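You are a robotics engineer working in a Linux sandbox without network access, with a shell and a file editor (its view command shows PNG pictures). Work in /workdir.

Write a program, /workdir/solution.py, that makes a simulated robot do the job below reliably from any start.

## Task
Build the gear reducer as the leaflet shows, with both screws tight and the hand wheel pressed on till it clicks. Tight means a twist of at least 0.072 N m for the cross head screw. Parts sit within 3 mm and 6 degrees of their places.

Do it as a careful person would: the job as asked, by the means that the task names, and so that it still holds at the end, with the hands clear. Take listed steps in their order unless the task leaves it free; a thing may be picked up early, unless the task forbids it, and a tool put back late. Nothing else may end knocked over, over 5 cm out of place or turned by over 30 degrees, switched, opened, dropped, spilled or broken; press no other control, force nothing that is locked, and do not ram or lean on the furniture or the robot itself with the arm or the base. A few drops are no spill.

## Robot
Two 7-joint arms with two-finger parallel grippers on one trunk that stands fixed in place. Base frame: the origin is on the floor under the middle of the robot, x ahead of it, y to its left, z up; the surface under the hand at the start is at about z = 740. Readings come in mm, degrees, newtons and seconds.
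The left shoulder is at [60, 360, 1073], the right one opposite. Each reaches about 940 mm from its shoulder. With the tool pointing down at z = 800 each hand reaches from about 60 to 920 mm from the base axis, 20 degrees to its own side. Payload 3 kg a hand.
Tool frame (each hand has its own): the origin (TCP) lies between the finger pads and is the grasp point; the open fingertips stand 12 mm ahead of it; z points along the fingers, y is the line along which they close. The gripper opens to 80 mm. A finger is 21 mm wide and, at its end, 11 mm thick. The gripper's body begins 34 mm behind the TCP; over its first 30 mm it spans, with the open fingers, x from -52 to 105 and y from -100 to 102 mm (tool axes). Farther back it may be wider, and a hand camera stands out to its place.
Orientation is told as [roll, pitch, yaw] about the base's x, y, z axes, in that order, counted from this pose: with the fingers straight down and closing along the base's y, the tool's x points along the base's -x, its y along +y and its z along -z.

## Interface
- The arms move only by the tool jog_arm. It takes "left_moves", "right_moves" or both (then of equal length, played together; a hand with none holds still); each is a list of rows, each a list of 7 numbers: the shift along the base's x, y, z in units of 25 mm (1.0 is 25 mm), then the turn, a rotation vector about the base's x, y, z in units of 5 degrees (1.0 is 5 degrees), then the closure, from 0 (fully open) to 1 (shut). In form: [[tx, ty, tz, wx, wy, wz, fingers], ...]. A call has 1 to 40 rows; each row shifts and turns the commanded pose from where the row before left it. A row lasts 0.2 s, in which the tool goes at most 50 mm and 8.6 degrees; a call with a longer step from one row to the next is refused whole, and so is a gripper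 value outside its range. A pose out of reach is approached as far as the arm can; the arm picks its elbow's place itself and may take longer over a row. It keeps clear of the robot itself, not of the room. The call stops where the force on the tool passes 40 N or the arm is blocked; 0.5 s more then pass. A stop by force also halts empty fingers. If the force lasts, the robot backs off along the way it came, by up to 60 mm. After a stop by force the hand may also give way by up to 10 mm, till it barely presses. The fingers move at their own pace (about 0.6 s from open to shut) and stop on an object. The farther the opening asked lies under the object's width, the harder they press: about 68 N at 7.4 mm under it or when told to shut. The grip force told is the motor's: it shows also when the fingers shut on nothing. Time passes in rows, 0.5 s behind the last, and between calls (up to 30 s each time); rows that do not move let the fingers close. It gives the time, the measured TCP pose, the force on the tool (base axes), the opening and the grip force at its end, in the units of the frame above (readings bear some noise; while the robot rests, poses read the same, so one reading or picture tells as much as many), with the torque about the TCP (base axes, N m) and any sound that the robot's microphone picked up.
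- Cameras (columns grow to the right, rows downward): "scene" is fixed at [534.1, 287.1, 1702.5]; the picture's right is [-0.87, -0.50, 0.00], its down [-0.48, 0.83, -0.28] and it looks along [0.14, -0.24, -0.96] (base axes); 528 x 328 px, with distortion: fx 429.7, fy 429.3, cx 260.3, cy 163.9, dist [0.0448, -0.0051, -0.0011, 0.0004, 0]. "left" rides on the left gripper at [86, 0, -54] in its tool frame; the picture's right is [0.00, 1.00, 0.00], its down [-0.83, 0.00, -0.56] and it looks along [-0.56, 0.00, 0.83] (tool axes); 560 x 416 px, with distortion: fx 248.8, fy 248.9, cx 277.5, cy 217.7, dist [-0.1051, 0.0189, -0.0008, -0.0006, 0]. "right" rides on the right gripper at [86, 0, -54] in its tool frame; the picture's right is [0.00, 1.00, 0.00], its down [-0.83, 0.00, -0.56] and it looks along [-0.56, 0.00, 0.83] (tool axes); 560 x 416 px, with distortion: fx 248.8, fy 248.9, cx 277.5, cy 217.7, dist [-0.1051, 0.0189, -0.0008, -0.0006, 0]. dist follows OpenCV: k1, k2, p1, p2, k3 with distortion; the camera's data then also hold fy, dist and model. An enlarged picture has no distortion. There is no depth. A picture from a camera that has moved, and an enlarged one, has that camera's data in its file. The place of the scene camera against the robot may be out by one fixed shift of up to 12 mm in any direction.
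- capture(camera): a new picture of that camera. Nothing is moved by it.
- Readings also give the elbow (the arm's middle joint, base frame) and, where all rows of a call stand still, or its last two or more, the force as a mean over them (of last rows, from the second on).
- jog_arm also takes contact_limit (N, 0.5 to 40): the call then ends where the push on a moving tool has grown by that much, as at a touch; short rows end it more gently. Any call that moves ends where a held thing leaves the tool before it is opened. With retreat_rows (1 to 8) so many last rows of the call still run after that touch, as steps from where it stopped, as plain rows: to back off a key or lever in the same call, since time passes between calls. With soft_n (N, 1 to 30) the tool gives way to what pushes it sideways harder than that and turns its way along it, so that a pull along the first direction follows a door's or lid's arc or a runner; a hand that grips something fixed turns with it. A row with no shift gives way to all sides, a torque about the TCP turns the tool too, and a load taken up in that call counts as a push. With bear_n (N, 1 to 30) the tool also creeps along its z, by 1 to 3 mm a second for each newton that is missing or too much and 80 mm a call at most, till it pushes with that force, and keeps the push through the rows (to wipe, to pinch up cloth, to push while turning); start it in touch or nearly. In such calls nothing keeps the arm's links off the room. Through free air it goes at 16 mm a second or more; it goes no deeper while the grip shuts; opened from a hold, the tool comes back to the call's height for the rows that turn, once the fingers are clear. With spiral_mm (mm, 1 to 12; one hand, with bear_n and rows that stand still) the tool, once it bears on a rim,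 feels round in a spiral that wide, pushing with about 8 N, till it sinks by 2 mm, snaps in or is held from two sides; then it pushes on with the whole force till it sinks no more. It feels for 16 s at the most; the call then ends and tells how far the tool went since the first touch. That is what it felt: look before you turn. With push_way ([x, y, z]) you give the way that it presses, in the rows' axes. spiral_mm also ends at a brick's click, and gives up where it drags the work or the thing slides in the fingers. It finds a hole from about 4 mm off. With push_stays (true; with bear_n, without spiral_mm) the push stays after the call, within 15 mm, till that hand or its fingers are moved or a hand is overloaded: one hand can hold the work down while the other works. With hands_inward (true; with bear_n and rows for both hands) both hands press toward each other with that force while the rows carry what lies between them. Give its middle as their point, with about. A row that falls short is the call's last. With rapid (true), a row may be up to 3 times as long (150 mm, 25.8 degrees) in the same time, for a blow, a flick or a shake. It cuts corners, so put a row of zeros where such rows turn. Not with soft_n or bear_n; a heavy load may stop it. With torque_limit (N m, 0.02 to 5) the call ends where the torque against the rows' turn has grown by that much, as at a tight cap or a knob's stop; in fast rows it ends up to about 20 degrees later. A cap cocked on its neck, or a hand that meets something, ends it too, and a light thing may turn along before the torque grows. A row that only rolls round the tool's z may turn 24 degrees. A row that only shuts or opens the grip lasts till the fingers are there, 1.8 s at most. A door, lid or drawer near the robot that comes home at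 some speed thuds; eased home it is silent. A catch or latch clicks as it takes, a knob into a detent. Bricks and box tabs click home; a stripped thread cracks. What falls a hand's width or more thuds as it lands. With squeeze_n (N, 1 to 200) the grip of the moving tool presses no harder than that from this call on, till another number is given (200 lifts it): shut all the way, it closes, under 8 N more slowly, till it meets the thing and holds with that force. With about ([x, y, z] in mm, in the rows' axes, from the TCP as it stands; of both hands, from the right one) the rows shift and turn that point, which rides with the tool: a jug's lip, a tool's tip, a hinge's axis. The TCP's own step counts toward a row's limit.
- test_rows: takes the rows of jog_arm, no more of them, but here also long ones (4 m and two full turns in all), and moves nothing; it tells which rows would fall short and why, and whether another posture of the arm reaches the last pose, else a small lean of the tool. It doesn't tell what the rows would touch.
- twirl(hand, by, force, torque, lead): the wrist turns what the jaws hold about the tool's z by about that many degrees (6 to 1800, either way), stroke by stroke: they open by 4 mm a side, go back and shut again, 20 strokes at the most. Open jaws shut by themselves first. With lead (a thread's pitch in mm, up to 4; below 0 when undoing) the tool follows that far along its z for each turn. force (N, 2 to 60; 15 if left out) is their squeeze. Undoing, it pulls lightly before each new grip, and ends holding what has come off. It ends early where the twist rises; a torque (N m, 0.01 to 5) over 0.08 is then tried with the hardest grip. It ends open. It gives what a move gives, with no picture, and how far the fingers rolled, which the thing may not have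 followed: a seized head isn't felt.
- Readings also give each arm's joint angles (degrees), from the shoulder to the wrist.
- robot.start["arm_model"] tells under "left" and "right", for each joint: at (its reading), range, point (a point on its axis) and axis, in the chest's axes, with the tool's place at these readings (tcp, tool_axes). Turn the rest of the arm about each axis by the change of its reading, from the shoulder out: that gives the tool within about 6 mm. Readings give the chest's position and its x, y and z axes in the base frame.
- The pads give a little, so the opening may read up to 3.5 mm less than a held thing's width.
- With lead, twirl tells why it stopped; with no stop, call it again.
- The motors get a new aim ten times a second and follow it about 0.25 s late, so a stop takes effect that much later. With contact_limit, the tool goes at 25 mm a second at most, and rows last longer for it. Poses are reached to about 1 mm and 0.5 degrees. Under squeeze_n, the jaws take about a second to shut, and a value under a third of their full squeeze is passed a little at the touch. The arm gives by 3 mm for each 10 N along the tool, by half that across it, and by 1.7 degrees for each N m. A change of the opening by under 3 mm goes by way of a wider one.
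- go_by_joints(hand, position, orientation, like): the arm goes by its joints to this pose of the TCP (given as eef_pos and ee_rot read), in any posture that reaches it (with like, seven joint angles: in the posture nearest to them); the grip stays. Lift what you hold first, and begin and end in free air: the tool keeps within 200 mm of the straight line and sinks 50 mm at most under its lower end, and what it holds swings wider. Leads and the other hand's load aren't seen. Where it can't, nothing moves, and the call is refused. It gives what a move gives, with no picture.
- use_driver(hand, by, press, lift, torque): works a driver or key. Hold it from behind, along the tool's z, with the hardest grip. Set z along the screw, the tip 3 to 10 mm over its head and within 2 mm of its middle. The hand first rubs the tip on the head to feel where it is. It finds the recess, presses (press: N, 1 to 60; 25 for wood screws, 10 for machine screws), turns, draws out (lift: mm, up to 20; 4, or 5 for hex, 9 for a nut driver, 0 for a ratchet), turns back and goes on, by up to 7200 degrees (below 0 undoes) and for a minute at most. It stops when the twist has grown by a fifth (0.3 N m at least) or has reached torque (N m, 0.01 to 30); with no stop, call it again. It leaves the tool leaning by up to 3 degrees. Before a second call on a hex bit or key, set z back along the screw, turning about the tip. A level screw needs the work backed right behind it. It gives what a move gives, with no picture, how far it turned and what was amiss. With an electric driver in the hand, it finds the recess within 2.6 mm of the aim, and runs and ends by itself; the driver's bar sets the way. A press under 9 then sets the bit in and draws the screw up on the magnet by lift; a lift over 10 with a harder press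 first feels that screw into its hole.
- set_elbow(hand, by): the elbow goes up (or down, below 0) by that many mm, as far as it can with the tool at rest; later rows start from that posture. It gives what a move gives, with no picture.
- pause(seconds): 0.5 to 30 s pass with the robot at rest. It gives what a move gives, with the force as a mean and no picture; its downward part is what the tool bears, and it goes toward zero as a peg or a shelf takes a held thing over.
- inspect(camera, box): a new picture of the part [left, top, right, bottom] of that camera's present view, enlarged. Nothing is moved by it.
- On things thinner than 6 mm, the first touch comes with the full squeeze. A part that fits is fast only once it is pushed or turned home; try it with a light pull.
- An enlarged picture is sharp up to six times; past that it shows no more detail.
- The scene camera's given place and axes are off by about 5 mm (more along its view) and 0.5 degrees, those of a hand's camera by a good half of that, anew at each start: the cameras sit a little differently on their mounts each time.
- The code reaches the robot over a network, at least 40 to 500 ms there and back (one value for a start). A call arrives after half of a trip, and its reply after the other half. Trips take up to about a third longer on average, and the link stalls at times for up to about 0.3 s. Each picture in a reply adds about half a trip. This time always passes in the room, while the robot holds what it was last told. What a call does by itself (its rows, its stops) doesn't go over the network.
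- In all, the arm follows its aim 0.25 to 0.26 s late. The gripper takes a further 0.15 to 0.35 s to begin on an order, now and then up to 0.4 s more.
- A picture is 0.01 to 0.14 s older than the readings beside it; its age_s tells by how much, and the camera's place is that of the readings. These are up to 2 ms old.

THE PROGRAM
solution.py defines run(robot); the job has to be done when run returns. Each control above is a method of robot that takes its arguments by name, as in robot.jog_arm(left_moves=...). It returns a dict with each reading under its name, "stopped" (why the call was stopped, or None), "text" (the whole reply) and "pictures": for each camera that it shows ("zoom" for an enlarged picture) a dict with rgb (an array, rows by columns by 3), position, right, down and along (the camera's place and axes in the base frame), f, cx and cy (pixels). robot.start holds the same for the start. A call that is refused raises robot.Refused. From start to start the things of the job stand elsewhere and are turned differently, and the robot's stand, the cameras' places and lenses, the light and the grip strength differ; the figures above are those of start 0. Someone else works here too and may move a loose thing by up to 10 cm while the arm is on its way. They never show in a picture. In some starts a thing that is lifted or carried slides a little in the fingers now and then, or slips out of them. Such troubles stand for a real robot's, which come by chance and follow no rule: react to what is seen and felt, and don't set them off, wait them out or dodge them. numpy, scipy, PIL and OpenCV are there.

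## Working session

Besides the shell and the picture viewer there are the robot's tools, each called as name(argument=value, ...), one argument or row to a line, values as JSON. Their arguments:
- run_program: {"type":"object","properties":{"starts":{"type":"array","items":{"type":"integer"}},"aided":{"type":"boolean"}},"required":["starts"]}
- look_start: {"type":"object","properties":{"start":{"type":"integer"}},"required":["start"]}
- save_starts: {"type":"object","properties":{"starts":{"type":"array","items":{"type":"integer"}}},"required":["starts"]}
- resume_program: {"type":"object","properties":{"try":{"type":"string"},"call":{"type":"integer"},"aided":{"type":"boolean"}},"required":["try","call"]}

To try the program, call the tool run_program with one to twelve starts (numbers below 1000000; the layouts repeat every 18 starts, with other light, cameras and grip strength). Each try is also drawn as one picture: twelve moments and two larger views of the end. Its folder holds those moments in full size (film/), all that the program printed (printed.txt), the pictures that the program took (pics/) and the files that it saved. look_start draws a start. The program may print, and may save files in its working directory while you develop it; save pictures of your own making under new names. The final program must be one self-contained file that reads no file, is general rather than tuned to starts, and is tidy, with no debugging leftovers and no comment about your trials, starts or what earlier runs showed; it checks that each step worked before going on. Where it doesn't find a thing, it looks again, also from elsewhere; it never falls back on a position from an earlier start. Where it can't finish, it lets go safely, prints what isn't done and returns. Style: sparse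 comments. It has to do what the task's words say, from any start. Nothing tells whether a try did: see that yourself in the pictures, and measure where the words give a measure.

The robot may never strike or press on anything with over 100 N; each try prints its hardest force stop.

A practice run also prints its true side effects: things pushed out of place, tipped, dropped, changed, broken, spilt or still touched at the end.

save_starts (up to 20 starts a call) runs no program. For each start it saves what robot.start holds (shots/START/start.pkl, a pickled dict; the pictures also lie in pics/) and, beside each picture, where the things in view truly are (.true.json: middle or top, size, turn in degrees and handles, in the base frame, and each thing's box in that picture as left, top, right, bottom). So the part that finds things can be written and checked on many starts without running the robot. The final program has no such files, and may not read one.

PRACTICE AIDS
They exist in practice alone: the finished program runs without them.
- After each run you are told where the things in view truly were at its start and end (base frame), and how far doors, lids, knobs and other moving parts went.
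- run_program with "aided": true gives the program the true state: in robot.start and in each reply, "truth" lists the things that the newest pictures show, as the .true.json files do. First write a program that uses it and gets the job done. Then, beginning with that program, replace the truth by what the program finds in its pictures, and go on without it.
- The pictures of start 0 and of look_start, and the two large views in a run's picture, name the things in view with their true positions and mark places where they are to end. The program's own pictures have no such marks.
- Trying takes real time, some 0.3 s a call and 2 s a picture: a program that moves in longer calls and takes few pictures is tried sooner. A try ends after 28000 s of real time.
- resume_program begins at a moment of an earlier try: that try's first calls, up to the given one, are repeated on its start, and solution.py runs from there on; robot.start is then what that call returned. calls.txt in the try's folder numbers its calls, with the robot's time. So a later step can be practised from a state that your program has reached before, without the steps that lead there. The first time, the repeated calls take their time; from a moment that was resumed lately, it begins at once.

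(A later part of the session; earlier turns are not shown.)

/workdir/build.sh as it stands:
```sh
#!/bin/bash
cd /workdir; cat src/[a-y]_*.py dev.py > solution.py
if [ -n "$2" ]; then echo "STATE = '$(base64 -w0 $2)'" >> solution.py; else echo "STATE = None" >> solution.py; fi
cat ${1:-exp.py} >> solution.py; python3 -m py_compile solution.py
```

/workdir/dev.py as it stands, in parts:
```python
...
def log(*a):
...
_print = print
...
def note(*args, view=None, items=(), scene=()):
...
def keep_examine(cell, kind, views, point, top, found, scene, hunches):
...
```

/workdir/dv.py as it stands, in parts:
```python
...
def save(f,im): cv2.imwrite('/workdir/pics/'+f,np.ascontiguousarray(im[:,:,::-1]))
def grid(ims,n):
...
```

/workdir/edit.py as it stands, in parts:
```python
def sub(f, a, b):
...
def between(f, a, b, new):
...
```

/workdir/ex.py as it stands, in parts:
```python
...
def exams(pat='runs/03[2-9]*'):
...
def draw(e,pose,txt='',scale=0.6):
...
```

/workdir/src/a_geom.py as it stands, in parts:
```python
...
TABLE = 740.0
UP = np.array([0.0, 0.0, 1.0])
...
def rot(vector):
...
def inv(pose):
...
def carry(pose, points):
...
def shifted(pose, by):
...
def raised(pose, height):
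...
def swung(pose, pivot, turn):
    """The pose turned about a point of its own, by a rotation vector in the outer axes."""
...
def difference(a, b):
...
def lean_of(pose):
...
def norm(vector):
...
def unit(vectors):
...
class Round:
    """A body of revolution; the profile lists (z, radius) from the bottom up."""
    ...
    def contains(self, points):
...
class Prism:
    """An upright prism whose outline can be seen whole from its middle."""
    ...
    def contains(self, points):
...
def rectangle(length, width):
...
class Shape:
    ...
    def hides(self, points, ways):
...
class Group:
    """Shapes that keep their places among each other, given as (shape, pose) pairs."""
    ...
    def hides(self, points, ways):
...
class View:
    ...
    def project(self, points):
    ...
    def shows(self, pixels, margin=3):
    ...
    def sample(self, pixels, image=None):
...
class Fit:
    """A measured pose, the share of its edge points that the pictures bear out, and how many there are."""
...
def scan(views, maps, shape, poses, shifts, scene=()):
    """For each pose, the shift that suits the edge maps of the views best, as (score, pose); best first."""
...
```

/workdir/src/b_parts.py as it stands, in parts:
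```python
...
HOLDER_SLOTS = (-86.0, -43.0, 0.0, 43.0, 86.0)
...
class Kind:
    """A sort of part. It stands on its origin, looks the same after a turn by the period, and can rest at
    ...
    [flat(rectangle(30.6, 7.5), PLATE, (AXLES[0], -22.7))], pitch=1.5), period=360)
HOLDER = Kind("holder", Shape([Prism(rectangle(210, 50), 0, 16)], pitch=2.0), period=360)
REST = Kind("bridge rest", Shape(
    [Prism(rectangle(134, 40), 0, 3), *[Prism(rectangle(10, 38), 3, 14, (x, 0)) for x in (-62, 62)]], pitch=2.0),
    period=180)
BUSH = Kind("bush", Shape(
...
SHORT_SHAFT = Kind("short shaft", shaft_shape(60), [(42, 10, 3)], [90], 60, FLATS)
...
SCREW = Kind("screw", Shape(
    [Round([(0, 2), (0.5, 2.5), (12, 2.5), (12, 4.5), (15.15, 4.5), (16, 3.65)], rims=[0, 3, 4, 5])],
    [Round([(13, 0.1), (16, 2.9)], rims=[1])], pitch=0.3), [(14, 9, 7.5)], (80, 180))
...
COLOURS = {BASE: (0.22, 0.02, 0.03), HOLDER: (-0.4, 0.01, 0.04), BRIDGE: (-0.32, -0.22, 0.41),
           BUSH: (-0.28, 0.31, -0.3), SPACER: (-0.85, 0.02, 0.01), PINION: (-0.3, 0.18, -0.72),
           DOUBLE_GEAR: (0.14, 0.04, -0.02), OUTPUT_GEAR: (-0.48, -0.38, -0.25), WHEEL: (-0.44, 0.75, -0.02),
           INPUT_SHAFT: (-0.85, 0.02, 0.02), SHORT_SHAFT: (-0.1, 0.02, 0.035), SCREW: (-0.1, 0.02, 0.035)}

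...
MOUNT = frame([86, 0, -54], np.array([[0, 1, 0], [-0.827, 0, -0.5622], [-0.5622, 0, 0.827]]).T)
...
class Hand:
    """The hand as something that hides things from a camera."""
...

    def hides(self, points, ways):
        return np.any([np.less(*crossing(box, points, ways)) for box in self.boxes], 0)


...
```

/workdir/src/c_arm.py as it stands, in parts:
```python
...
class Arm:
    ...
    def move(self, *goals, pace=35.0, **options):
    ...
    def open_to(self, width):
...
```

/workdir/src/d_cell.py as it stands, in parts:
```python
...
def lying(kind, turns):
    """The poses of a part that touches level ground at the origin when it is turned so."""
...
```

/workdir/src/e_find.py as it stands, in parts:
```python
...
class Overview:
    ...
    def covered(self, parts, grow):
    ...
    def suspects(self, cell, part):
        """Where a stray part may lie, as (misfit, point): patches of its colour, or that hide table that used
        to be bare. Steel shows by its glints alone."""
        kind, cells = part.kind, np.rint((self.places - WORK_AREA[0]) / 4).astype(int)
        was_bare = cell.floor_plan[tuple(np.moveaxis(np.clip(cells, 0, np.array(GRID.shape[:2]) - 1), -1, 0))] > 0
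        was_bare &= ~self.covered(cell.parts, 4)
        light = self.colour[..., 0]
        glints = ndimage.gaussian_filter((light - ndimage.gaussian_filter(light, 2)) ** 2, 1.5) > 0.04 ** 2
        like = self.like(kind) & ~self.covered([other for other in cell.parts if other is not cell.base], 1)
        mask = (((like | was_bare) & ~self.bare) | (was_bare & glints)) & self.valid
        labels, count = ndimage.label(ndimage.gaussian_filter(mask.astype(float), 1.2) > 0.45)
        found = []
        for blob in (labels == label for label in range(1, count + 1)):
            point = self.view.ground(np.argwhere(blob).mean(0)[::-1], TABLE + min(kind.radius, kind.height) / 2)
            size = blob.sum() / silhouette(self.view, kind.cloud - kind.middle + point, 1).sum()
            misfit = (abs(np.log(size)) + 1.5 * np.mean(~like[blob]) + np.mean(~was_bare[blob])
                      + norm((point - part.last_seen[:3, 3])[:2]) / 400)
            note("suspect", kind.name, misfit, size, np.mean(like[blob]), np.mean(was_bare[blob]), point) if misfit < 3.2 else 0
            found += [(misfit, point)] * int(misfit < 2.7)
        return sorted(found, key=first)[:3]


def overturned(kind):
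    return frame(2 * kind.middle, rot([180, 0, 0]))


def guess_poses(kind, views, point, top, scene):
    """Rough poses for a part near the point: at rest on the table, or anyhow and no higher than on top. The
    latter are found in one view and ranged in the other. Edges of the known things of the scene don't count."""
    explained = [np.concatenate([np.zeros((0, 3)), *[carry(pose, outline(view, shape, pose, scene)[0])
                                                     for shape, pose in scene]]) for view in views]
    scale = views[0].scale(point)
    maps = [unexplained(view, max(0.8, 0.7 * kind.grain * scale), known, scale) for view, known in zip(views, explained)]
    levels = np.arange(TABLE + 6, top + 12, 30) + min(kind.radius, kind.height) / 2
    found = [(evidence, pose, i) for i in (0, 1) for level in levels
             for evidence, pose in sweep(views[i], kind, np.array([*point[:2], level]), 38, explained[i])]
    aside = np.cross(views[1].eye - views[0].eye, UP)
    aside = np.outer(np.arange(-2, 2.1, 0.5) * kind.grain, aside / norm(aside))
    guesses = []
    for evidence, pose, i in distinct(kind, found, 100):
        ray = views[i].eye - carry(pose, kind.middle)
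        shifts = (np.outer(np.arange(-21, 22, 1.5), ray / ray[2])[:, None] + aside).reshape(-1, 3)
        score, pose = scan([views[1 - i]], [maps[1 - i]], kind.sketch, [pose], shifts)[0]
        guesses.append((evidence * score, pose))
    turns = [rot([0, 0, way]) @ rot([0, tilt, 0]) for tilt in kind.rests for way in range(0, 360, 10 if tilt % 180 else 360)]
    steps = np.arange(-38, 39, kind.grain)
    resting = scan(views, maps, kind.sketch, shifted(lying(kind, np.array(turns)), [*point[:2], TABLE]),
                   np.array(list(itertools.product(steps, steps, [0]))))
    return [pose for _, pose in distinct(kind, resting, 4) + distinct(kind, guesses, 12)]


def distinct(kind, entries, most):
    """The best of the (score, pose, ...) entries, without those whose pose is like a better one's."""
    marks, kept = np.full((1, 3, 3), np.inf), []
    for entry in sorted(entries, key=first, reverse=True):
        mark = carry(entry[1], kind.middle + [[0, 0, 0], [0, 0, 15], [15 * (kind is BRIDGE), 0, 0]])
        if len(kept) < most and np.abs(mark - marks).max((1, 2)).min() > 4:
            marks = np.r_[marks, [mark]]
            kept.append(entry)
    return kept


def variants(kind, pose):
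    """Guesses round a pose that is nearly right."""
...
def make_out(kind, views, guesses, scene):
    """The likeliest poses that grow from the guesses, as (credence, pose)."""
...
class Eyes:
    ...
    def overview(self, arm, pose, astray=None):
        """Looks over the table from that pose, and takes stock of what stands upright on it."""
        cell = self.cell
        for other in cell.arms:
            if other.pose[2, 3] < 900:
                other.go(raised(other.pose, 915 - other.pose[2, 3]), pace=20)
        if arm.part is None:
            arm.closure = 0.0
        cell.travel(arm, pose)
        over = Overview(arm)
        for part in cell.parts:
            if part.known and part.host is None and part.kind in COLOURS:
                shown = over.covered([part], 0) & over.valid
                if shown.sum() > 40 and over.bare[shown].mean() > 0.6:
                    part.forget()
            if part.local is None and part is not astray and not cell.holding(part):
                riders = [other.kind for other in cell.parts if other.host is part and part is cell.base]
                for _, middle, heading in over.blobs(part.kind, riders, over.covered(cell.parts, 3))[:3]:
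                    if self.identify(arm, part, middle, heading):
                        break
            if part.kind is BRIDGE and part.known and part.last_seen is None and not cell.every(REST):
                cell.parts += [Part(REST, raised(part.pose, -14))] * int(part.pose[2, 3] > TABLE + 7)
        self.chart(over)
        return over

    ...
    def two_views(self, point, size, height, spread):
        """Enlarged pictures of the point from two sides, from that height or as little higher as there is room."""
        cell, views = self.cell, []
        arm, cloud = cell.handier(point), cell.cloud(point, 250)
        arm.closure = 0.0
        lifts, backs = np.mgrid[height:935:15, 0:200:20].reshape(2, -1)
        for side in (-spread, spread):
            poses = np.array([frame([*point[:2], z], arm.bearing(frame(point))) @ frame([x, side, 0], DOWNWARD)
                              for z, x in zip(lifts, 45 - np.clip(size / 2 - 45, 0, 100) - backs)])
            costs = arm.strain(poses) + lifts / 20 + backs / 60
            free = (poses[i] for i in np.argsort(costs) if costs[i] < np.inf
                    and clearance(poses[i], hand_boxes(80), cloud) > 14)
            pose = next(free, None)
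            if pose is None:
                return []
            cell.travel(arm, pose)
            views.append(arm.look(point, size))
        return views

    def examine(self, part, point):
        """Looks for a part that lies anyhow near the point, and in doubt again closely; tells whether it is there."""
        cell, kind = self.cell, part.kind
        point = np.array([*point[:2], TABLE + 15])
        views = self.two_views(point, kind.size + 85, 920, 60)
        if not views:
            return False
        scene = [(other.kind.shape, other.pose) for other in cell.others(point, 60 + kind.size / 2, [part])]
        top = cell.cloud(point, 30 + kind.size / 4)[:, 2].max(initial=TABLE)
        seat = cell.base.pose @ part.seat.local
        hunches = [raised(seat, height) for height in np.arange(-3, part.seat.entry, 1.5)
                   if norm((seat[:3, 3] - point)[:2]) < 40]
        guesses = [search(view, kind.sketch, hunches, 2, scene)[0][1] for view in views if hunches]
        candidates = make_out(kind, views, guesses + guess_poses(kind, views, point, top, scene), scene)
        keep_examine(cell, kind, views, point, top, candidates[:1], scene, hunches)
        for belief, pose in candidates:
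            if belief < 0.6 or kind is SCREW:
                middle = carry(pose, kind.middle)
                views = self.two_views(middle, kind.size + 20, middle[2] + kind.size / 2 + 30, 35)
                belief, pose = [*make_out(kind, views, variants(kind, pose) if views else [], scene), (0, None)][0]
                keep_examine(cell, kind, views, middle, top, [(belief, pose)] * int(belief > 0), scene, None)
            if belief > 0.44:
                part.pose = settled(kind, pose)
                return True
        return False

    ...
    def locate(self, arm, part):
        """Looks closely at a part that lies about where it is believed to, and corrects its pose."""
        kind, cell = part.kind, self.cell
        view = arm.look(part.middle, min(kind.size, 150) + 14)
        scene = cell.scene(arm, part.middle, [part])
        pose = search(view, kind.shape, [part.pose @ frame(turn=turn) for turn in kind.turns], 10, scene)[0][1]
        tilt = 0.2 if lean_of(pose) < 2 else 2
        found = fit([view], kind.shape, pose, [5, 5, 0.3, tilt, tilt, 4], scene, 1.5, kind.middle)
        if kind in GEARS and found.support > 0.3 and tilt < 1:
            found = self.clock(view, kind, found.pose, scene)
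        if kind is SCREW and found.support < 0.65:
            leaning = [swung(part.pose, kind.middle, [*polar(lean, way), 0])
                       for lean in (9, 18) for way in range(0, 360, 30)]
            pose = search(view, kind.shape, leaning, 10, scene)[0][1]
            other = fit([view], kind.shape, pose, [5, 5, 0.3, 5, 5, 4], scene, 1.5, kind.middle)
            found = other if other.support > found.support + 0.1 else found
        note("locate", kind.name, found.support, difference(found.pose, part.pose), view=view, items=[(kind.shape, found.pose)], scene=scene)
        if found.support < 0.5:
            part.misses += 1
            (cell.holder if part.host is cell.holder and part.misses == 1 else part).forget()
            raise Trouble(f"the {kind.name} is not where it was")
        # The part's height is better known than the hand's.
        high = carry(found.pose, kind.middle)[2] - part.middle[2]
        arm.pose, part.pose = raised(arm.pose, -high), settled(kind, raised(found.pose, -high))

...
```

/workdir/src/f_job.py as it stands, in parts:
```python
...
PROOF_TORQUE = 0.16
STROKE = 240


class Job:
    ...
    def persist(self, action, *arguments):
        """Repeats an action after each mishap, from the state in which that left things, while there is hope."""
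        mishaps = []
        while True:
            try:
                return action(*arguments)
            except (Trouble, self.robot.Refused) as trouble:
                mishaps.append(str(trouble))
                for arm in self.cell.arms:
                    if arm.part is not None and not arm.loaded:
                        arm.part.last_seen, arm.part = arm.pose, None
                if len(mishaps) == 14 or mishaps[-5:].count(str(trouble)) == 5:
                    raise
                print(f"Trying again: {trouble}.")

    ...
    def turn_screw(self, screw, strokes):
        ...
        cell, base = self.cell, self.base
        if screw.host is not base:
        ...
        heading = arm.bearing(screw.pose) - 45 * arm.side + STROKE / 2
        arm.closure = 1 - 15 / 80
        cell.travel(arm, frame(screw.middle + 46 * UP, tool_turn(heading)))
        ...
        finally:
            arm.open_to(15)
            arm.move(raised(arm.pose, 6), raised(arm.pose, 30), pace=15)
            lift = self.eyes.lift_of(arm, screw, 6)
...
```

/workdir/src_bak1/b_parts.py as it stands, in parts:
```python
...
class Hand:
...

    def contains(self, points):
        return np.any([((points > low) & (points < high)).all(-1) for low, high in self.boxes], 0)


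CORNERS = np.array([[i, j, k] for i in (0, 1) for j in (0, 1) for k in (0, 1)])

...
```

View /workdir/pics/a.png

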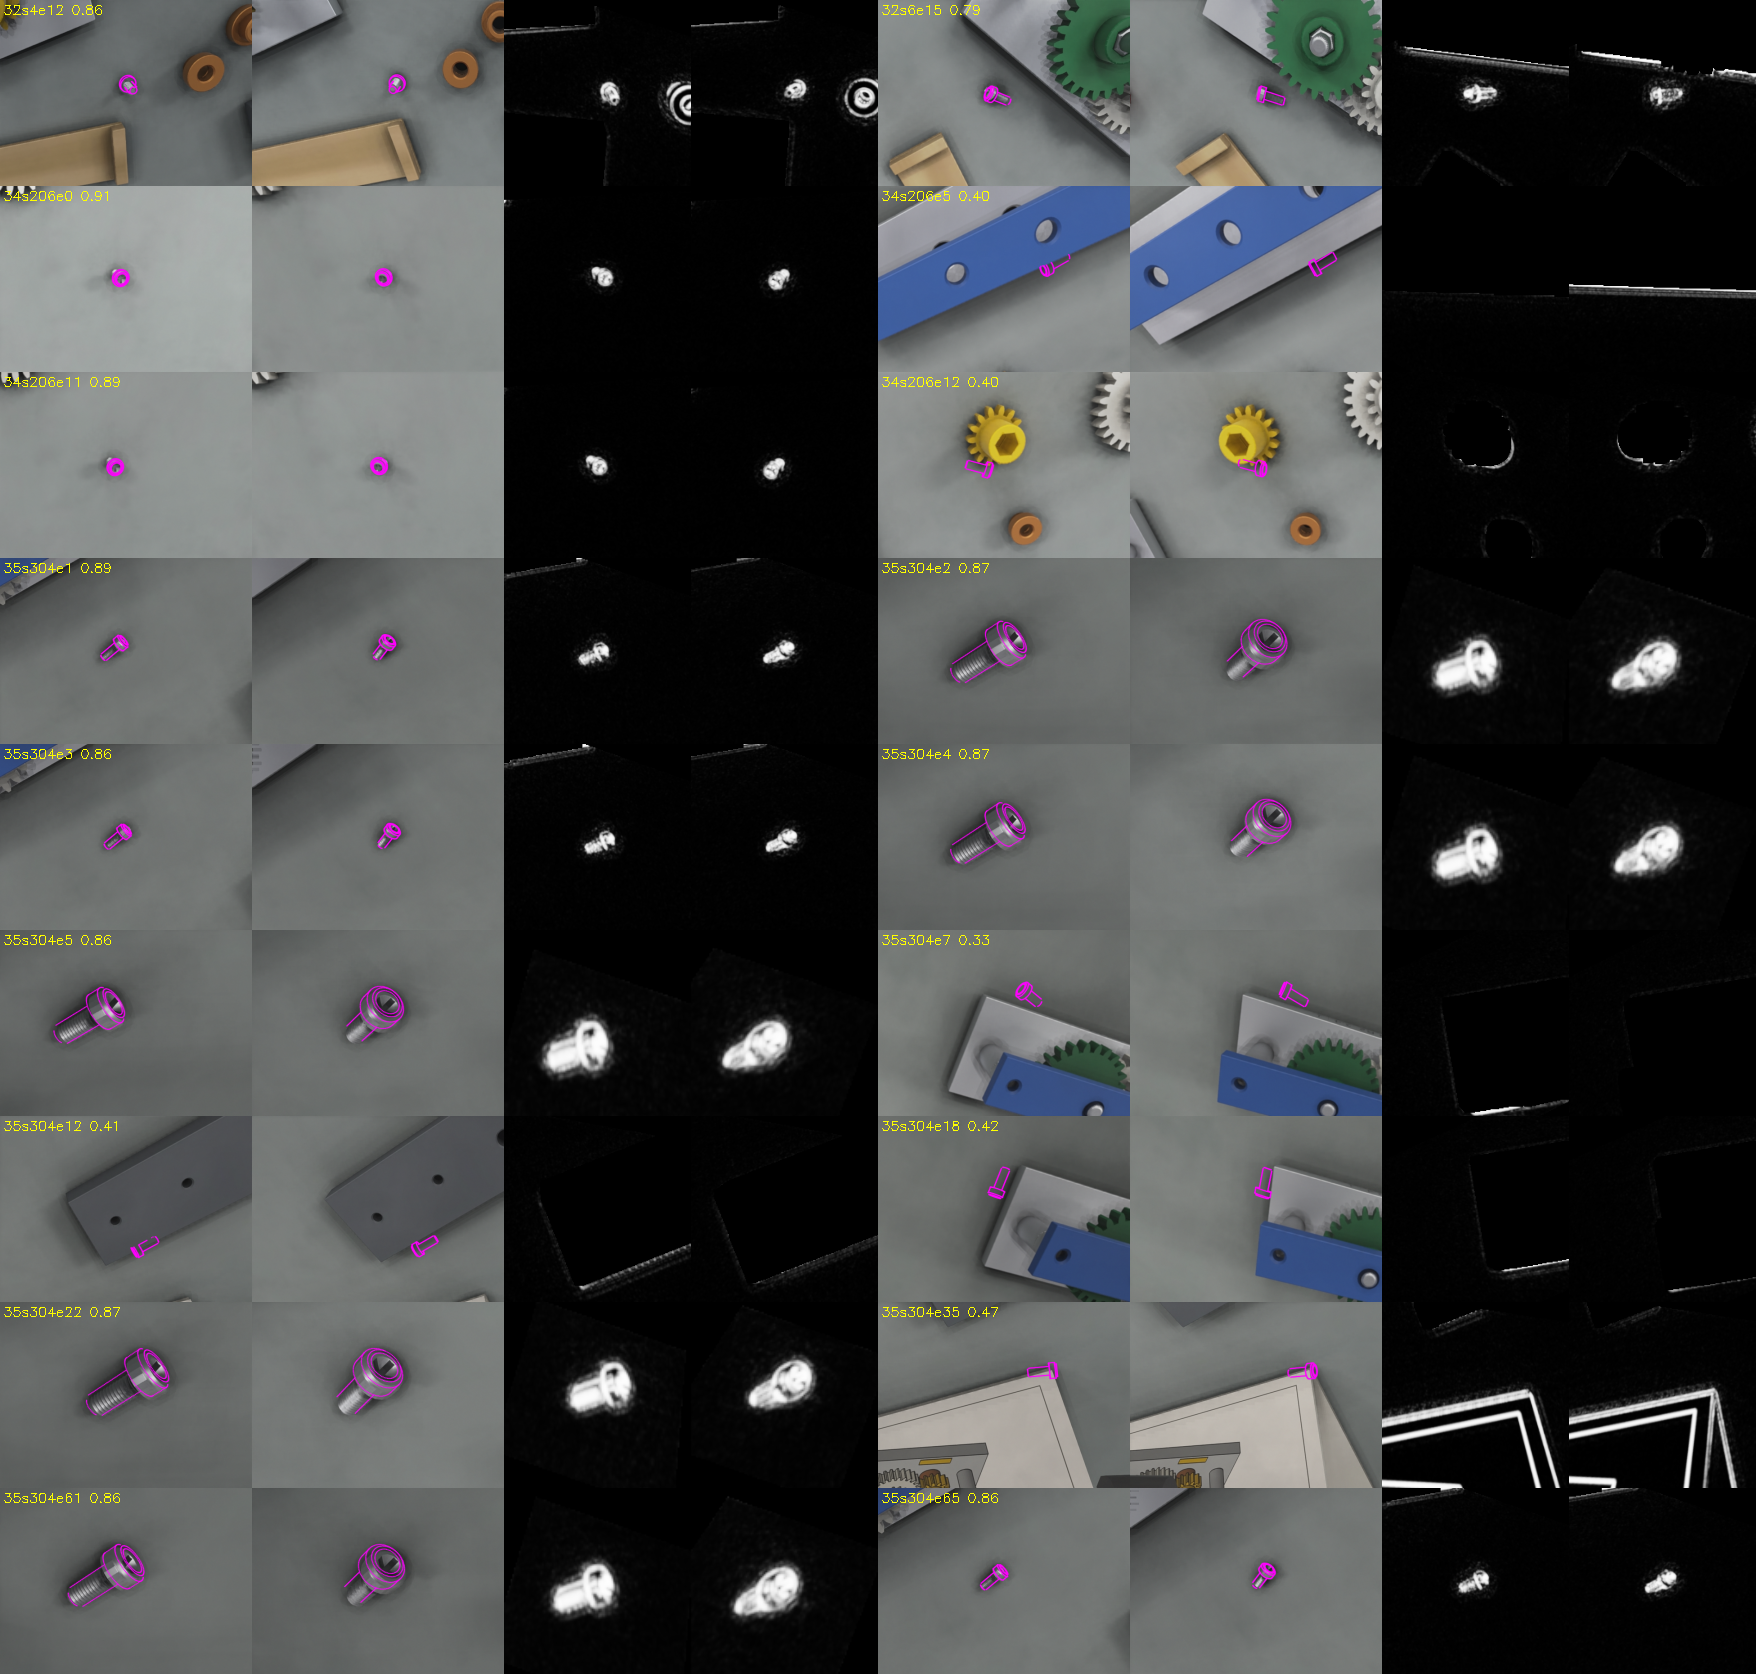

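```bash
cd /workdir && export OMP_NUM_THREADS=1 && cat edit.py && cp -r src src_bak5 && cat > t44.py <<'E'
from ex import *
def glitter(views, shape, poses, floor, radius, scene, mode=0):
    steps = np.arange(-radius - 16, radius + 16.1, 0.5)
    plane = floor + np.stack(np.meshgrid(steps, steps, [0.6], indexing="ij"), -1)[:, :, 0]

    def hidden(view, things, points):
        flat = points.reshape(-1, 3)
        return Group(things).hides(flat, unit(view.eye - flat)).reshape(points.shape[:2])

    borne = floor[2] < TABLE + 1 or Group(scene).contains(plane - 1.5 * UP)
    maps = []
    for view in views:
        light, scale, pixels = np.log(view.tone.mean(2)), view.scale(floor), view.project(plane)
        detail = cv2.GaussianBlur((light - cv2.GaussianBlur(light, (0, 0), max(1.5, 0.35 * scale))) ** 2, (0, 0), 0.3 * scale)
        shown = ndimage.minimum_filter(borne & view.shows(pixels) & ~hidden(view, scene, plane), 9)
        if shown.sum() < 200: return []
        maps.append(view.sample(pixels, detail / (detail + 0.02 ** 2)) * shown)
    found = []
    for pose in poses:
        score = 0
        for view, glints in zip(views, maps):
            blot = cv2.GaussianBlur(hidden(view, [(shape, pose)], plane[2 * radius:-2 * radius, 2 * radius:-2 * radius]).astype(np.float32), (0, 0), 1)
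            if mode==0: s=cv2.matchTemplate(glints + 0.02 * np.random.rand(*glints.shape).astype(np.float32),blot,cv2.TM_CCOEFF_NORMED)
            if mode==1: s=1-cv2.matchTemplate(glints,blot,cv2.TM_SQDIFF)/(blot**2).sum()
            if mode==2:
                k=blot-cv2.GaussianBlur(blot,(0,0),6); s=cv2.matchTemplate(glints,k,cv2.TM_CCORR)/(k*blot).sum()
            if mode==3:
                k=blot-cv2.GaussianBlur(blot,(0,0),10); s=cv2.matchTemplate(glints,k,cv2.TM_CCORR)/(k*blot).sum()
            score = score + s/len(views)
        best = np.array(np.unravel_index(np.argmax(score), score.shape))
        found.append((float(score.max()), shifted(pose, [*(best / 2 - radius), 0])))
    return found
def glints(kind,views,point,radius,scene,mode):
    turns = [rot([0, 0, way]) @ rot([0, tilt, 0]) for tilt in (0, *kind.rests) for way in range(0, 360, 6 if tilt % 180 else 360)]
    found=[]
    for level in {TABLE, *[round(pose[2,3]+body.high,1) for shape,pose in scene for body in shape.bodies if isinstance(body,Prism)]}:
        floor=np.array([*point[:2],level])
        found+=glitter(views,kind.shape,shifted(lying(kind,np.array(turns)),floor),floor,radius,scene,mode)
    return distinct(kind,found,4)
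if __name__=='__main__':
    want='32s4e12 32s4e13 32s6e14 32s6e15 34s206e0 35s304e1 35s304e2 35s304e61 35s304e65 35s304e7 35s304e8 35s304e10 35s304e12 35s304e18 34s206e5 34s206e12 34s206e8 35s304e35 35s304e36 35s304e28'.split()
    for e in exams('runs/03[2-5]*'):
        if e['id'] not in want: continue
        close=e['V'][0].scale(e['point'])>6; hd=lambda p:round(np.degrees(np.arctan2(p[1,2],p[0,2])))
        for mode in (0,1,3):
            t0=time.time(); F=glints(SCREW,e['V'],e['point'],12 if close else 38,e['S'],mode)
            M._print(e['id'] if not mode else ' '*9,mode,[(round(s,2),*carry(p,SCREW.middle).round().astype(int).tolist(),round(lean_of(p)),hd(p)) for s,p in F[:3]],f'{time.time()-t0:.1f}s')
E
python3 t44.py
```

```text
def sub(f, a, b):
    s = open('src/'+f).read(); assert s.count(a) == 1, (f, a, s.count(a)); open('src/'+f, 'w').write(s.replace(a, b))
def between(f, a, b, new):
    s = open('src/'+f).read(); assert s.count(a) == 1, (f, a, s.count(a)); i = s.index(a); j = s.index(b, i + len(a)) if b else len(s)
    open('src/'+f, 'w').write(s[:i] + new + s[j:])
32s4e12 0 [(0.86, 773, 142, 748, 180, 0), (0.71, 776, 144, 744, 80, -150), (0.71, 774, 139, 744, 80, 108)] 4.8s
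          1 [(0.76, 773, 142, 748, 180, 0), (0.56, 776, 144, 744, 80, -150), (0.56, 775, 139, 744, 80, 120)] 5.0s
          3 [(0.65, 773, 142, 748, 180, 0), (0.47, 772, 142, 748, 0, 0), (0.46, 776, 144, 744, 80, -150)] 5.3s
32s4e13 0 [(0.54, 661, 261, 748, 0, 0), (0.53, 650, 284, 744, 80, -90), (0.52, 678, 286, 744, 80, -84)] 0.9s
          1 [(0.31, 650, 285, 744, 80, -90), (0.31, 678, 285, 744, 80, -84), (0.31, 678, 285, 744, 80, 90)] 0.7s
          3 [(0.62, 662, 261, 748, 0, 0), (0.56, 665, 261, 748, 180, 0), (0.43, 665, 256, 744, 80, 108)] 0.7s
32s6e14 0 [(0.61, 617, 102, 744, 80, -90), (0.6, 617, 101, 744, 80, 84), (0.58, 617, 101, 744, 80, -108)] 5.0s
          1 [(0.43, 617, 102, 744, 80, -90), (0.42, 617, 102, 744, 80, 84), (0.39, 617, 102, 744, 80, -108)] 4.3s
          3 [(0.42, 617, 98, 744, 80, 78), (0.42, 617, 98, 744, 80, -96), (0.38, 617, 102, 744, 80, 96)] 4.3s
32s6e15 0 [(0.79, 690, -36, 744, 80, -84), (0.74, 690, -38, 744, 80, 90), (0.74, 690, -37, 744, 80, -102)] 8.7s
          1 [(0.66, 690, -36, 744, 80, -84), (0.59, 690, -38, 744, 80, 90), (0.59, 690, -37, 744, 80, -102)] 8.4s
          3 [(0.57, 690, -41, 748, 180, 0), (0.56, 690, -36, 744, 80, -84), (0.52, 690, -38, 744, 80, 90)] 8.9s
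34s206e0 0 [(0.9, 662, 395, 748, 0, 0), (0.78, 664, 395, 748, 180, 0), (0.66, 666, 393, 744, 80, 138)] 1.2s
          1 [(0.82, 662, 395, 748, 0, 0), (0.64, 664, 395, 748, 180, 0), (0.49, 666, 393, 744, 80, 138)] 0.9s
          3 [(0.72, 662, 395, 748, 0, 0), (0.61, 664, 395, 748, 180, 0), (0.43, 666, 393, 744, 80, 138)] 0.8s
34s206e5 0 [(0.39, 681, 56, 744, 80, -90), (0.38, 681, 55, 744, 80, 84), (0.34, 681, 55, 744, 80, -108)] 4.1s
          1 [(0.19, 680, 59, 744, 80, -90), (0.17, 680, 58, 744, 80, 90), (0.14, 680, 55, 744, 80, 72)] 3.3s
          3 [(0.15, 680, 59, 744, 80, -90), (0.15, 680, 58, 744, 80, 90), (0.14, 680, 54, 744, 80, 96)] 3.0s
34s206e8 0 [(0.52, 857, 343, 744, 80, -96), (0.52, 857, 342, 744, 80, 84), (0.49, 856, 343, 744, 80, -108)] 2.4s
          1 [(0.25, 857, 343, 744, 80, -96), (0.25, 857, 342, 744, 80, 84), (0.24, 859, 312, 744, 80, -168)] 2.6s
          3 [(0.26, 859, 312, 744, 80, -168), (0.24, 859, 312, 744, 80, 6), (0.23, 859, 313, 744, 80, 174)] 2.6s
34s206e12 0 [(0.38, 615, 235, 744, 80, 66), (0.37, 615, 236, 744, 80, -108), (0.36, 616, 237, 744, 80, -96)] 1.4s
          1 [(0.17, 615, 237, 744, 80, -102), (0.17, 615, 235, 744, 80, 66), (0.16, 614, 236, 744, 80, 84)] 1.4s
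          3 [(0.11, 615, 235, 744, 80, 66), (0.11, 615, 236, 744, 80, -102), (0.1, 614, 235, 744, 80, 84)] 1.3s
35s304e1 0 [(0.89, 788, 107, 744, 80, 120), (0.83, 788, 108, 744, 80, -60), (0.81, 789, 107, 744, 80, 102)] 3.7s
          1 [(0.81, 788, 107, 744, 80, 120), (0.71, 788, 108, 744, 80, -60), (0.69, 789, 107, 744, 80, 102)] 3.5s
          3 [(0.71, 788, 107, 744, 80, 120), (0.65, 788, 108, 744, 80, -60), (0.62, 789, 107, 744, 80, 102)] 3.2s
35s304e2 0 [(0.87, 788, 107, 744, 80, 120), (0.81, 789, 107, 744, 80, 102), (0.8, 788, 109, 744, 80, -72)] 1.8s
          1 [(0.76, 788, 107, 744, 80, 120), (0.67, 789, 107, 744, 80, 102), (0.64, 788, 109, 744, 80, -72)] 1.8s
          3 [(0.73, 788, 107, 744, 80, 120), (0.65, 789, 108, 744, 80, 102), (0.63, 788, 109, 744, 80, -72)] 1.5s
35s304e7 0 [(0.37, 715, -29, 756, 80, 66), (0.35, 702, -6, 788, 80, 138), (0.34, 711, -61, 744, 80, 0)] 7.8s
          1 [(0.12, 705, -53, 756, 80, -174), (0.12, 705, -53, 756, 80, -6), (0.11, 706, -53, 756, 80, 12)] 7.1s
          3 [(0.11, 719, -51, 756, 80, 18), (0.11, 706, -53, 756, 80, -174), (0.1, 719, -51, 756, 80, 0)] 6.4s
35s304e8 0 [(0.49, 689, 142, 744, 80, 18), (0.48, 690, 142, 744, 80, -168), (0.48, 695, 99, 810, 80, -60)] 6.0s
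          1 [(0.28, 695, 99, 810, 80, -60), (0.27, 693, 99, 810, 80, -78), (0.25, 693, 97, 810, 80, 102)] 6.1s
          3 [(0.29, 693, 97, 810, 80, 102), (0.28, 695, 99, 810, 80, -60), (0.27, 693, 98, 810, 80, -78)] 5.8s
35s304e10 0 [(0.5, 698, 10, 788, 80, -90), (0.48, 698, 12, 788, 80, -108), (0.47, 698, 10, 788, 80, 90)] 10.0s
          1 [(0.18, 719, 14, 810, 80, 138), (0.17, 718, 15, 810, 80, -24), (0.17, 717, 15, 810, 80, 156)] 10.1s
          3 [(0.15, 718, 15, 810, 80, -24), (0.14, 719, 13, 810, 80, -42), (0.14, 719, 13, 810, 80, 132)] 9.9s
35s304e12 0 [(0.71, 856, 215, 764, 180, 0), (0.64, 857, 212, 760, 80, 132), (0.63, 856, 211, 760, 80, 108)] 2.1s
          1 [(0.52, 856, 215, 764, 180, 0), (0.44, 857, 212, 760, 80, 132), (0.43, 856, 211, 760, 80, 108)] 1.5s
          3 [(0.41, 856, 215, 764, 180, 0), (0.34, 858, 212, 760, 80, 132), (0.33, 856, 211, 760, 80, 102)] 1.6s
35s304e18 0 [(0.42, 710, -61, 744, 80, 0), (0.41, 712, -61, 744, 80, -162), (0.39, 721, -59, 744, 80, -156)] 5.4s
          1 [(0.12, 760, -29, 744, 80, 96), (0.11, 760, -29, 744, 80, -78), (0.1, 760, -32, 744, 80, 114)] 4.0s
          3 [(0.09, 760, -29, 744, 80, 96), (0.09, 760, -29, 744, 80, -78), (0.08, 759, -28, 744, 80, -90)] 4.5s
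35s304e28 0 [(0.46, 701, 7, 788, 80, -102), (0.46, 712, 16, 810, 80, -168), (0.45, 712, 15, 810, 80, 36)] 4.1s
          1 [(0.24, 712, 16, 810, 80, -168), (0.24, 712, 15, 810, 80, 36), (0.23, 713, 16, 810, 80, 174)] 3.5s
          3 [(0.2, 711, 15, 810, 80, -162), (0.19, 712, 16, 810, 80, 180), (0.19, 712, 15, 810, 80, 36)] 3.2s
35s304e35 0 [(0.46, 932, 260, 744, 80, 96), (0.43, 932, 260, 744, 80, -108), (0.42, 933, 262, 744, 80, 78)] 0.8s
          1 [(0.13, 928, 268, 744, 80, -36), (0.11, 920, 262, 748, 0, 0), (0.09, 927, 265, 744, 80, -6)] 0.7s
          3 [(0.46, 933, 260, 744, 80, 96), (0.41, 932, 259, 744, 80, 114), (0.4, 932, 260, 744, 80, -108)] 0.9s
35s304e36 0 [(0.15, 977, 186, 744, 80, 0), (0.13, 977, 186, 744, 80, -30), (0.12, 977, 190, 744, 80, -42)] 1.0s
          1 [(0.01, 977, 185, 744, 80, -12), (0.01, 977, 189, 748, 0, 0), (0.01, 977, 185, 744, 80, 6)] 0.9s
          3 [(0.0, 977, 187, 744, 80, -6), (0.0, 977, 190, 748, 0, 0), (0.0, 977, 185, 744, 80, 18)] 0.8s
35s304e61 0 [(0.86, 787, 109, 744, 80, 120), (0.81, 788, 109, 744, 80, 102), (0.77, 787, 110, 744, 80, -72)] 1.3s
          1 [(0.74, 787, 109, 744, 80, 120), (0.66, 788, 109, 744, 80, 102), (0.61, 787, 110, 744, 80, -72)] 1.7s
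          3 [(0.71, 787, 109, 744, 80, 120), (0.65, 788, 109, 744, 80, 102), (0.61, 787, 110, 744, 80, -72)] 1.3s
35s304e65 0 [(0.86, 789, 108, 744, 80, 120), (0.8, 789, 109, 744, 80, -60), (0.79, 790, 108, 744, 80, 102)] 2.9s
          1 [(0.76, 789, 108, 744, 80, 120), (0.67, 789, 109, 744, 80, -60), (0.66, 790, 108, 744, 80, 102)] 3.0s
          3 [(0.68, 789, 108, 744, 80, 120), (0.62, 789, 109, 744, 80, -60), (0.6, 790, 108, 744, 80, 102)] 2.8s
```

```bash
cd /workdir && grep -n "no proper hold" runs/035_start305/log.txt | head; n=$(grep -n "no proper hold" runs/035_start305/log.txt | head -1 | cut -d: -f1); sed -n "$((n-22)),$((n+14))p" runs/035_start305/log.txt | cut -c1-220
```

```text
291:!!!!! Trying again: the fingers have no proper hold of the screw.
302:!!!!! Trying again: the fingers have no proper hold of the screw.
      at [736.4, 2.7, 821.2] [-0.3, 0.1, 35.2] F [-1.3, 0.8, 1.3] T [0.0, 0.1, -0.02] 7.3
[860s #403]  stroke firm 7.30 12.00 [ 0.    0.1  -0.02] [-1.3  0.8  1.3] [0.2 0.  0.4]
   <jog_arm #407> stopped in row 5 (left hand): the force on the tool changed by as much as was asked; the commanded pose now lies on the row's line, as far along as the tool got
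      at [736.6, 1.1, 818.8] [-0.4, 0.0, 47.5] F [-0.6, -0.6, 0.3] T [0.04, 0.02, 0.03] 15.7
   <jog_arm #410> stopped in row 6 (left hand): the torque grew by the amount asked; the commanded pose is now the measured one
      at [736.1, 1.7, 819.1] [-0.3, 0.2, 34.5] F [1.6, -1.0, -0.3] T [0.05, 0.06, -0.07] 7.2
[871s #410]  stroke firm 7.20 12.76 [ 0.05  0.06 -0.07] [ 1.6 -1.  -0.3] [ 0.3 -0.2  0. ]
[876s #415] n107 base 0.81 [-1.54 -1.91  1.6   0.13 -0.01  1.29]
[876s #415] n108 lift screw 0.89 0.00 [ 0.08  0.1  -0.42 -0.58  0.79  0.07]
      truth reducer base [699.0, 73.0, 769.0] foot/top [740.0, 799.0] yaw -62.0 tilt 0
      truth cross head screw [737.0, 2.0, 803.0] foot/top [795.0, 811.0] yaw -141.0 tilt 0
[876s #415]  ===== tightening the first screw
[880s #417] n109 base 0.79 [ 0.22  0.6  -1.82 -0.01  0.33  0.19]
   <jog_arm #420> stopped in row 6 (left hand): the force on the tool changed by as much as was asked; the commanded pose now lies on the row's line, as far along as the tool got
      at [663.2, 143.7, 819.2] [0.3, -0.1, 55.3] F [-0.1, -0.5, -0.3] T [0.03, -0.01, -0.01] 15.5
[897s #424]  stroke long 6.60 240.00 [-0.02  0.    0.01] [-3.3  3.8  0.7] [-0.8 -0.5  2.3]
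   <jog_arm #428> stopped in row 3 (left hand): the force on the tool changed by as much as was asked; the commanded pose now lies on the row's line, as far along as the tool got
      at [663.4, 144.1, 823.3] [-0.2, 0.0, 55.2] F [-0.3, 0.1, -0.1] T [0.01, 0.01, 0.04] 14.8
[913s #433] n110 base 0.81 [ 1.04  0.41  0.66  0.11  0.33 -1.37]
[913s #433] n111 lift screw 0.89 0.00 [-0.09  0.1   0.07 -0.54  0.07  0.12]
      truth reducer base [701.0, 74.0, 769.0] foot/top [740.0, 799.0] yaw -63.0 tilt 0
      truth cross head screw [665.0, 145.0, 804.0] foot/top [796.0, 812.0] yaw 139.0 tilt 0
!!!!! Trying again: the fingers have no proper hold of the screw.
[915s #435] n112 base 0.82 [ 0.13  1.46 -0.47  0.13  0.06 -0.29]
   <jog_arm #438> stopped in row 6 (left hand): the force on the tool changed by as much as was asked; the commanded pose now lies on the row's line, as far along as the tool got
      at [666.2, 145.9, 819.1] [0.2, 0.2, 55.7] F [0.5, 0.3, 0.4] T [0.02, 0.02, 0.0] 14.9
[932s #442]  stroke long 7.60 240.00 [-0.05  0.07 -0.03] [-3.3  2.5  2. ] [-0.3  0.   2.7]
   <jog_arm #446> stopped in row 4 (left hand): the force on the tool changed by as much as was asked; the commanded pose now lies on the row's line, as far along as the tool got
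      at [666.6, 144.8, 823.6] [0.0, -0.1, 55.6] F [0.2, 0.2, 0.3] T [0.0, -0.02, -0.04] 15.8
[948s #451] n113 base 0.83 [ 0.75  1.06 -0.49  0.17  0.24 -1.33]
[948s #451] n114 lift screw 0.89 0.00 [-0.09  0.14 -0.48 -0.63  0.02  0.09]
      truth reducer base [702.0, 75.0, 769.0] foot/top [740.0, 799.0] yaw -65.0 tilt 0
      truth cross head screw [668.0, 148.0, 803.0] foot/top [795.0, 811.0] yaw -99.0 tilt 0
!!!!! Trying again: the fingers have no proper hold of the screw.
[950s #453] n115 base 0.83 [-0.04  0.24 -0.71  0.06  0.27  0.15]
   <jog_arm #456> stopped in row 6 (left hand): the force on the tool changed by as much as was asked; the commanded pose now lies on the row's line, as far along as the tool got
      at [669.9, 148.4, 818.9] [0.3, -0.1, 56.2] F [0.0, -0.4, 0.3] T [0.0, -0.01, 0.03] 15.1
```

```bash
cd /workdir && export OMP_NUM_THREADS=1 && cat > ed1.py <<'E'
from edit import *
sub('e_find.py','''def overturned(kind):''','''def resting(kind, floor, step):
    """The ways in which a part can rest at a point of a level surface."""
    turns = [rot([0, 0, way]) @ rot([0, tilt, 0]) for tilt in {0, *kind.rests}
             for way in range(0, 360, step if tilt % 180 else 360)]
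    return shifted(lying(kind, np.array(turns)), floor)


def glinting(views, shape, poses, floor, radius, scene):
    """Steel that is as grey as its ground shows poor edges, but it glints. Slides each pose over the level
    of the floor point till its silhouette covers the glints; gives (score, pose) for each."""
    steps = np.arange(-radius - 16, radius + 16.1, 0.5)
    plane = floor + np.stack(np.meshgrid(steps, steps, [0.6], indexing="ij"), -1)[:, :, 0]
    middle = plane[2 * radius:-2 * radius, 2 * radius:-2 * radius]
    borne = floor[2] < TABLE + 2 or (bool(scene) and Group(scene).contains(plane - 2.5 * UP))

    def shadow(view, things, points):
        rays = points.reshape(-1, 3)
        return Group(things).hides(rays, unit(view.eye - rays)).reshape(points.shape[:2])

    misses = 0
    for view in views:
        light, scale, pixels = np.log(view.tone.mean(2)), view.scale(floor), view.project(plane)
        shown = ndimage.minimum_filter(borne & view.shows(pixels) & ~shadow(view, scene, plane), 9)
        if shown.sum() < 200:
            return []
        detail = light - cv2.GaussianBlur(light, (0, 0), max(1.5, 0.35 * scale))
        detail = cv2.GaussianBlur(detail ** 2, (0, 0), 0.3 * scale)
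        glints = view.sample(pixels, detail / (detail + 0.02 ** 2)) * shown
        blots = [cv2.GaussianBlur(np.float32(shadow(view, [(shape, pose)], middle)), (0, 0), 1) for pose in poses]
        misses += np.array([cv2.matchTemplate(glints, blot, cv2.TM_SQDIFF) / np.sum(blot ** 2) for blot in blots])
    places = [np.array(np.unravel_index(np.argmin(miss), miss.shape)) / 2 - radius for miss in misses]
    return [(0.87 - miss.min() / len(views), shifted(pose, [*place, 0]))
            for miss, pose, place in zip(misses, poses, places)]


def loose_screw(views, point, radius, scene):
    """The likeliest (score, pose), if any, for a screw that rests near the point on the table or on a flat top."""
    tops = {round(pose[2, 3] + body.high, 1) for shape, pose in scene for body in shape.bodies
            if isinstance(body, Prism)}
    floors = [np.array([*point[:2], level]) for level in {TABLE, *tops}]
    found = [entry for floor in floors
             for entry in glinting(views, SCREW.shape, resting(SCREW, floor, 6), floor, radius, scene)]
    note("loose screw", [(round(float(s), 2), carry(p, SCREW.middle).round(), round(lean_of(p))) for s, p in distinct(SCREW, found, 2)])
    return distinct(SCREW, [entry for entry in found if entry[0] > 0.3], 1)


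def overturned(kind):''')
between('e_find.py','''    turns = [rot([0, 0, way]) @ rot([0, tilt, 0]) for tilt in kind.rests for way''','''\n\ndef distinct''','''    steps = np.arange(-38, 39, kind.grain)
    shifts = np.array(list(itertools.product(steps, steps, [0])))
    at_rest = scan(views, maps, kind.sketch, resting(kind, [*point[:2], TABLE], 10), shifts)
    return [pose for _, pose in distinct(kind, at_rest, 4) + distinct(kind, guesses, 12)]
''')
between('e_find.py','''        candidates = make_out(kind, views, guesses + guess_poses''','''            if belief > 0.44:''','''        candidates = loose_screw(views, point, 38, scene) if kind is SCREW else []
        candidates += make_out(kind, views, guesses + guess_poses(kind, views, point, top, scene), scene)
        keep_examine(cell, kind, views, point, top, candidates[:1], scene, hunches)
        for belief, pose in candidates:
            if belief < 0.6 or kind is SCREW:
                middle = carry(pose, kind.middle)
                views = self.two_views(middle, kind.size + 20, middle[2] + kind.size / 2 + 30, 35)
                if not views:
                    continue
                closer = loose_screw(views, middle, 10, scene) if kind is SCREW else []
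                closer += make_out(kind, views, variants(kind, pose), scene)[:1]
                belief, pose = max(closer, key=first, default=(0, None))
                keep_examine(cell, kind, views, middle, top, [(belief, pose)] * int(belief > 0), scene, None)
''')
sub('e_find.py','np.mgrid[height:935:15, 0:200:20]','np.mgrid[min(height, 920):935:15, 0:200:20]')
sub('e_find.py','''            found = other if other.support > found.support + 0.1 else found
''','''            found = other if other.support > found.support + 0.1 else found
        if kind is SCREW and part.host is None:
            floor = np.array([*part.middle[:2], carry(part.pose, kind.cloud)[:, 2].min()])
            turned = [swung(part.pose, kind.middle, turn * UP) for turn in range(-12, 13, 3)]
            score, pose = max(glinting([view], kind.shape, turned, floor, 8, scene), key=first, default=(0, None))
            found = Fit(pose, 1.0, 0) if score > 0.4 else found
            note("glinting", score)
''')
sub('e_find.py','''        like = self.like(kind) & ~self.covered([other for other in cell.parts if other is not cell.base], 1)
''','''        alike = [other for other in cell.parts if other is not cell.base
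                 and norm(np.subtract(COLOURS[other.kind], COLOURS[kind])[1:]) < 0.35]
        like = self.like(kind) & ~self.covered(alike, 1)
''')
sub('e_find.py','''            if part.known and part.host is None and part.kind in COLOURS:''','''            if part.known and part.host is None and part.kind is not REST:''')
sub('b_parts.py','''INPUT_SHAFT: (-0.85, 0.02, 0.02), SHORT_SHAFT: (-0.1, 0.02, 0.035), SCREW: (-0.1, 0.02, 0.035)}''','''INPUT_SHAFT: (-0.85, 0.02, 0.02), SHORT_SHAFT: (-0.1, 0.02, 0.035), SCREW: (-0.1, 0.02, 0.035),
           REST: (0.1, 0.2, -0.35)}''')
sub('b_parts.py','''HOLDER = Kind("holder", Shape([Prism(rectangle(210, 50), 0, 16)], pitch=2.0), period=360)''','''HOLDER = Kind("holder", Shape(
    [Prism(rectangle(210, 50), 0, 16)],
    [Round([(4, radius), (16, radius)], (x, 0), [1]) for x, radius in zip(HOLDER_SLOTS, (4.3, 4.3, 4.3, 2.8, 2.8))],
    pitch=2.0), period=360)''')
sub('b_parts.py','''    def hides(self, points, ways):
        return np.any([np.less(''','''    def contains(self, points):
        return np.any([((points > low) & (points < high)).all(-1) for low, high in self.boxes], 0)

    def hides(self, points, ways):
        return np.any([np.less(''')
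sub('f_job.py','arm.part.last_seen, arm.part = arm.pose, None','arm.part.last_seen, arm.part = arm.pose @ inv(arm.hold), None')
sub('f_job.py','STROKE = 240\n','STROKE = 240\nSCREW_OPENING = 19\n')
sub('f_job.py','arm.closure = 1 - 15 / 80','arm.closure = 1 - SCREW_OPENING / 80')
sub('f_job.py','''            arm.open_to(15)
            arm.move(raised(arm.pose, 6), raised''','''            arm.open_to(SCREW_OPENING)
            arm.move(raised(arm.pose, 6), raised''')
sub('f_job.py','''        arm.open_to(15)
        arm.move(raised(arm.pose, 5))''','''        arm.open_to(SCREW_OPENING)
        arm.move(raised(arm.pose, 5))''')
E
python3 ed1.py && ./build.sh exp0.py && cat > t45.py <<'E'
from ex import *
want='32s4e12 32s6e14 32s6e15 34s206e0 35s304e1 35s304e2 35s304e12 35s304e13 35s304e14 35s304e15 35s304e16 35s304e138'.split()
ims=[]
for e in exams('runs/03[2-5]*'):
    if e['id'] not in want: continue
    close=e['V'][0].scale(e['point'])>6; t0=time.time()
    F=loose_screw(e['V'],e['point'],10 if close else 38,e['S'])
    M._print(e['id'],[(round(s,2),carry(p,SCREW.middle).round(),round(lean_of(p))) for s,p in F],f'{time.time()-t0:.1f}')
    if close and F:
        pose=shifted(F[0][1],[2,-3,0]); mid=carry(pose,SCREW.middle)
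        floor=np.array([*mid[:2],carry(pose,SCREW.cloud)[:,2].min()])
        for v in e['V']:
            s,p=max(glinting([v],SCREW.shape,[swung(pose,SCREW.middle,t*UP) for t in range(-12,13,3)],floor,8,e['S']+[(Hand(19),v.pose@inv(MOUNT))]),key=first,default=(0,None))
            M._print('   locate',round(s,2),difference(p,F[0][1]).round(1))
    if e['id'] in ('35s304e12','35s304e14','35s304e16'):
        h=[p for k,p in e['scene'] if k=='holder'][0]; ims.append(draw(dict(e,K=HOLDER,S=[]),h,'',0.8))
save('a.png',grid(ims,2))
E
python3 t45.py
```

```text
32s4e12 [(np.float32(0.63), array([773., 142., 748.]), 180)] 5.5
32s6e14 [] 5.3
32s6e15 [(np.float32(0.53), array([690., -36., 744.]), 80)] 9.6
34s206e0 [(np.float32(0.69), array([662., 395., 748.]), 0)] 1.1
35s304e1 [(np.float32(0.68), array([788., 107., 744.]), 80)] 3.3
35s304e2 [(np.float32(0.63), array([788., 107., 744.]), 80)] 1.7
   locate 0.64 [-0.4 -0.2  0.   0.   0.  -3. ]
   locate 0.67 [0.5 0.  0.  0.  0.  0. ]
35s304e12 [] 2.4
35s304e13 [] 2.7
35s304e14 [] 2.5
35s304e15 [] 3.2
35s304e16 [] 1.0
35s304e138 [] 1.0
```

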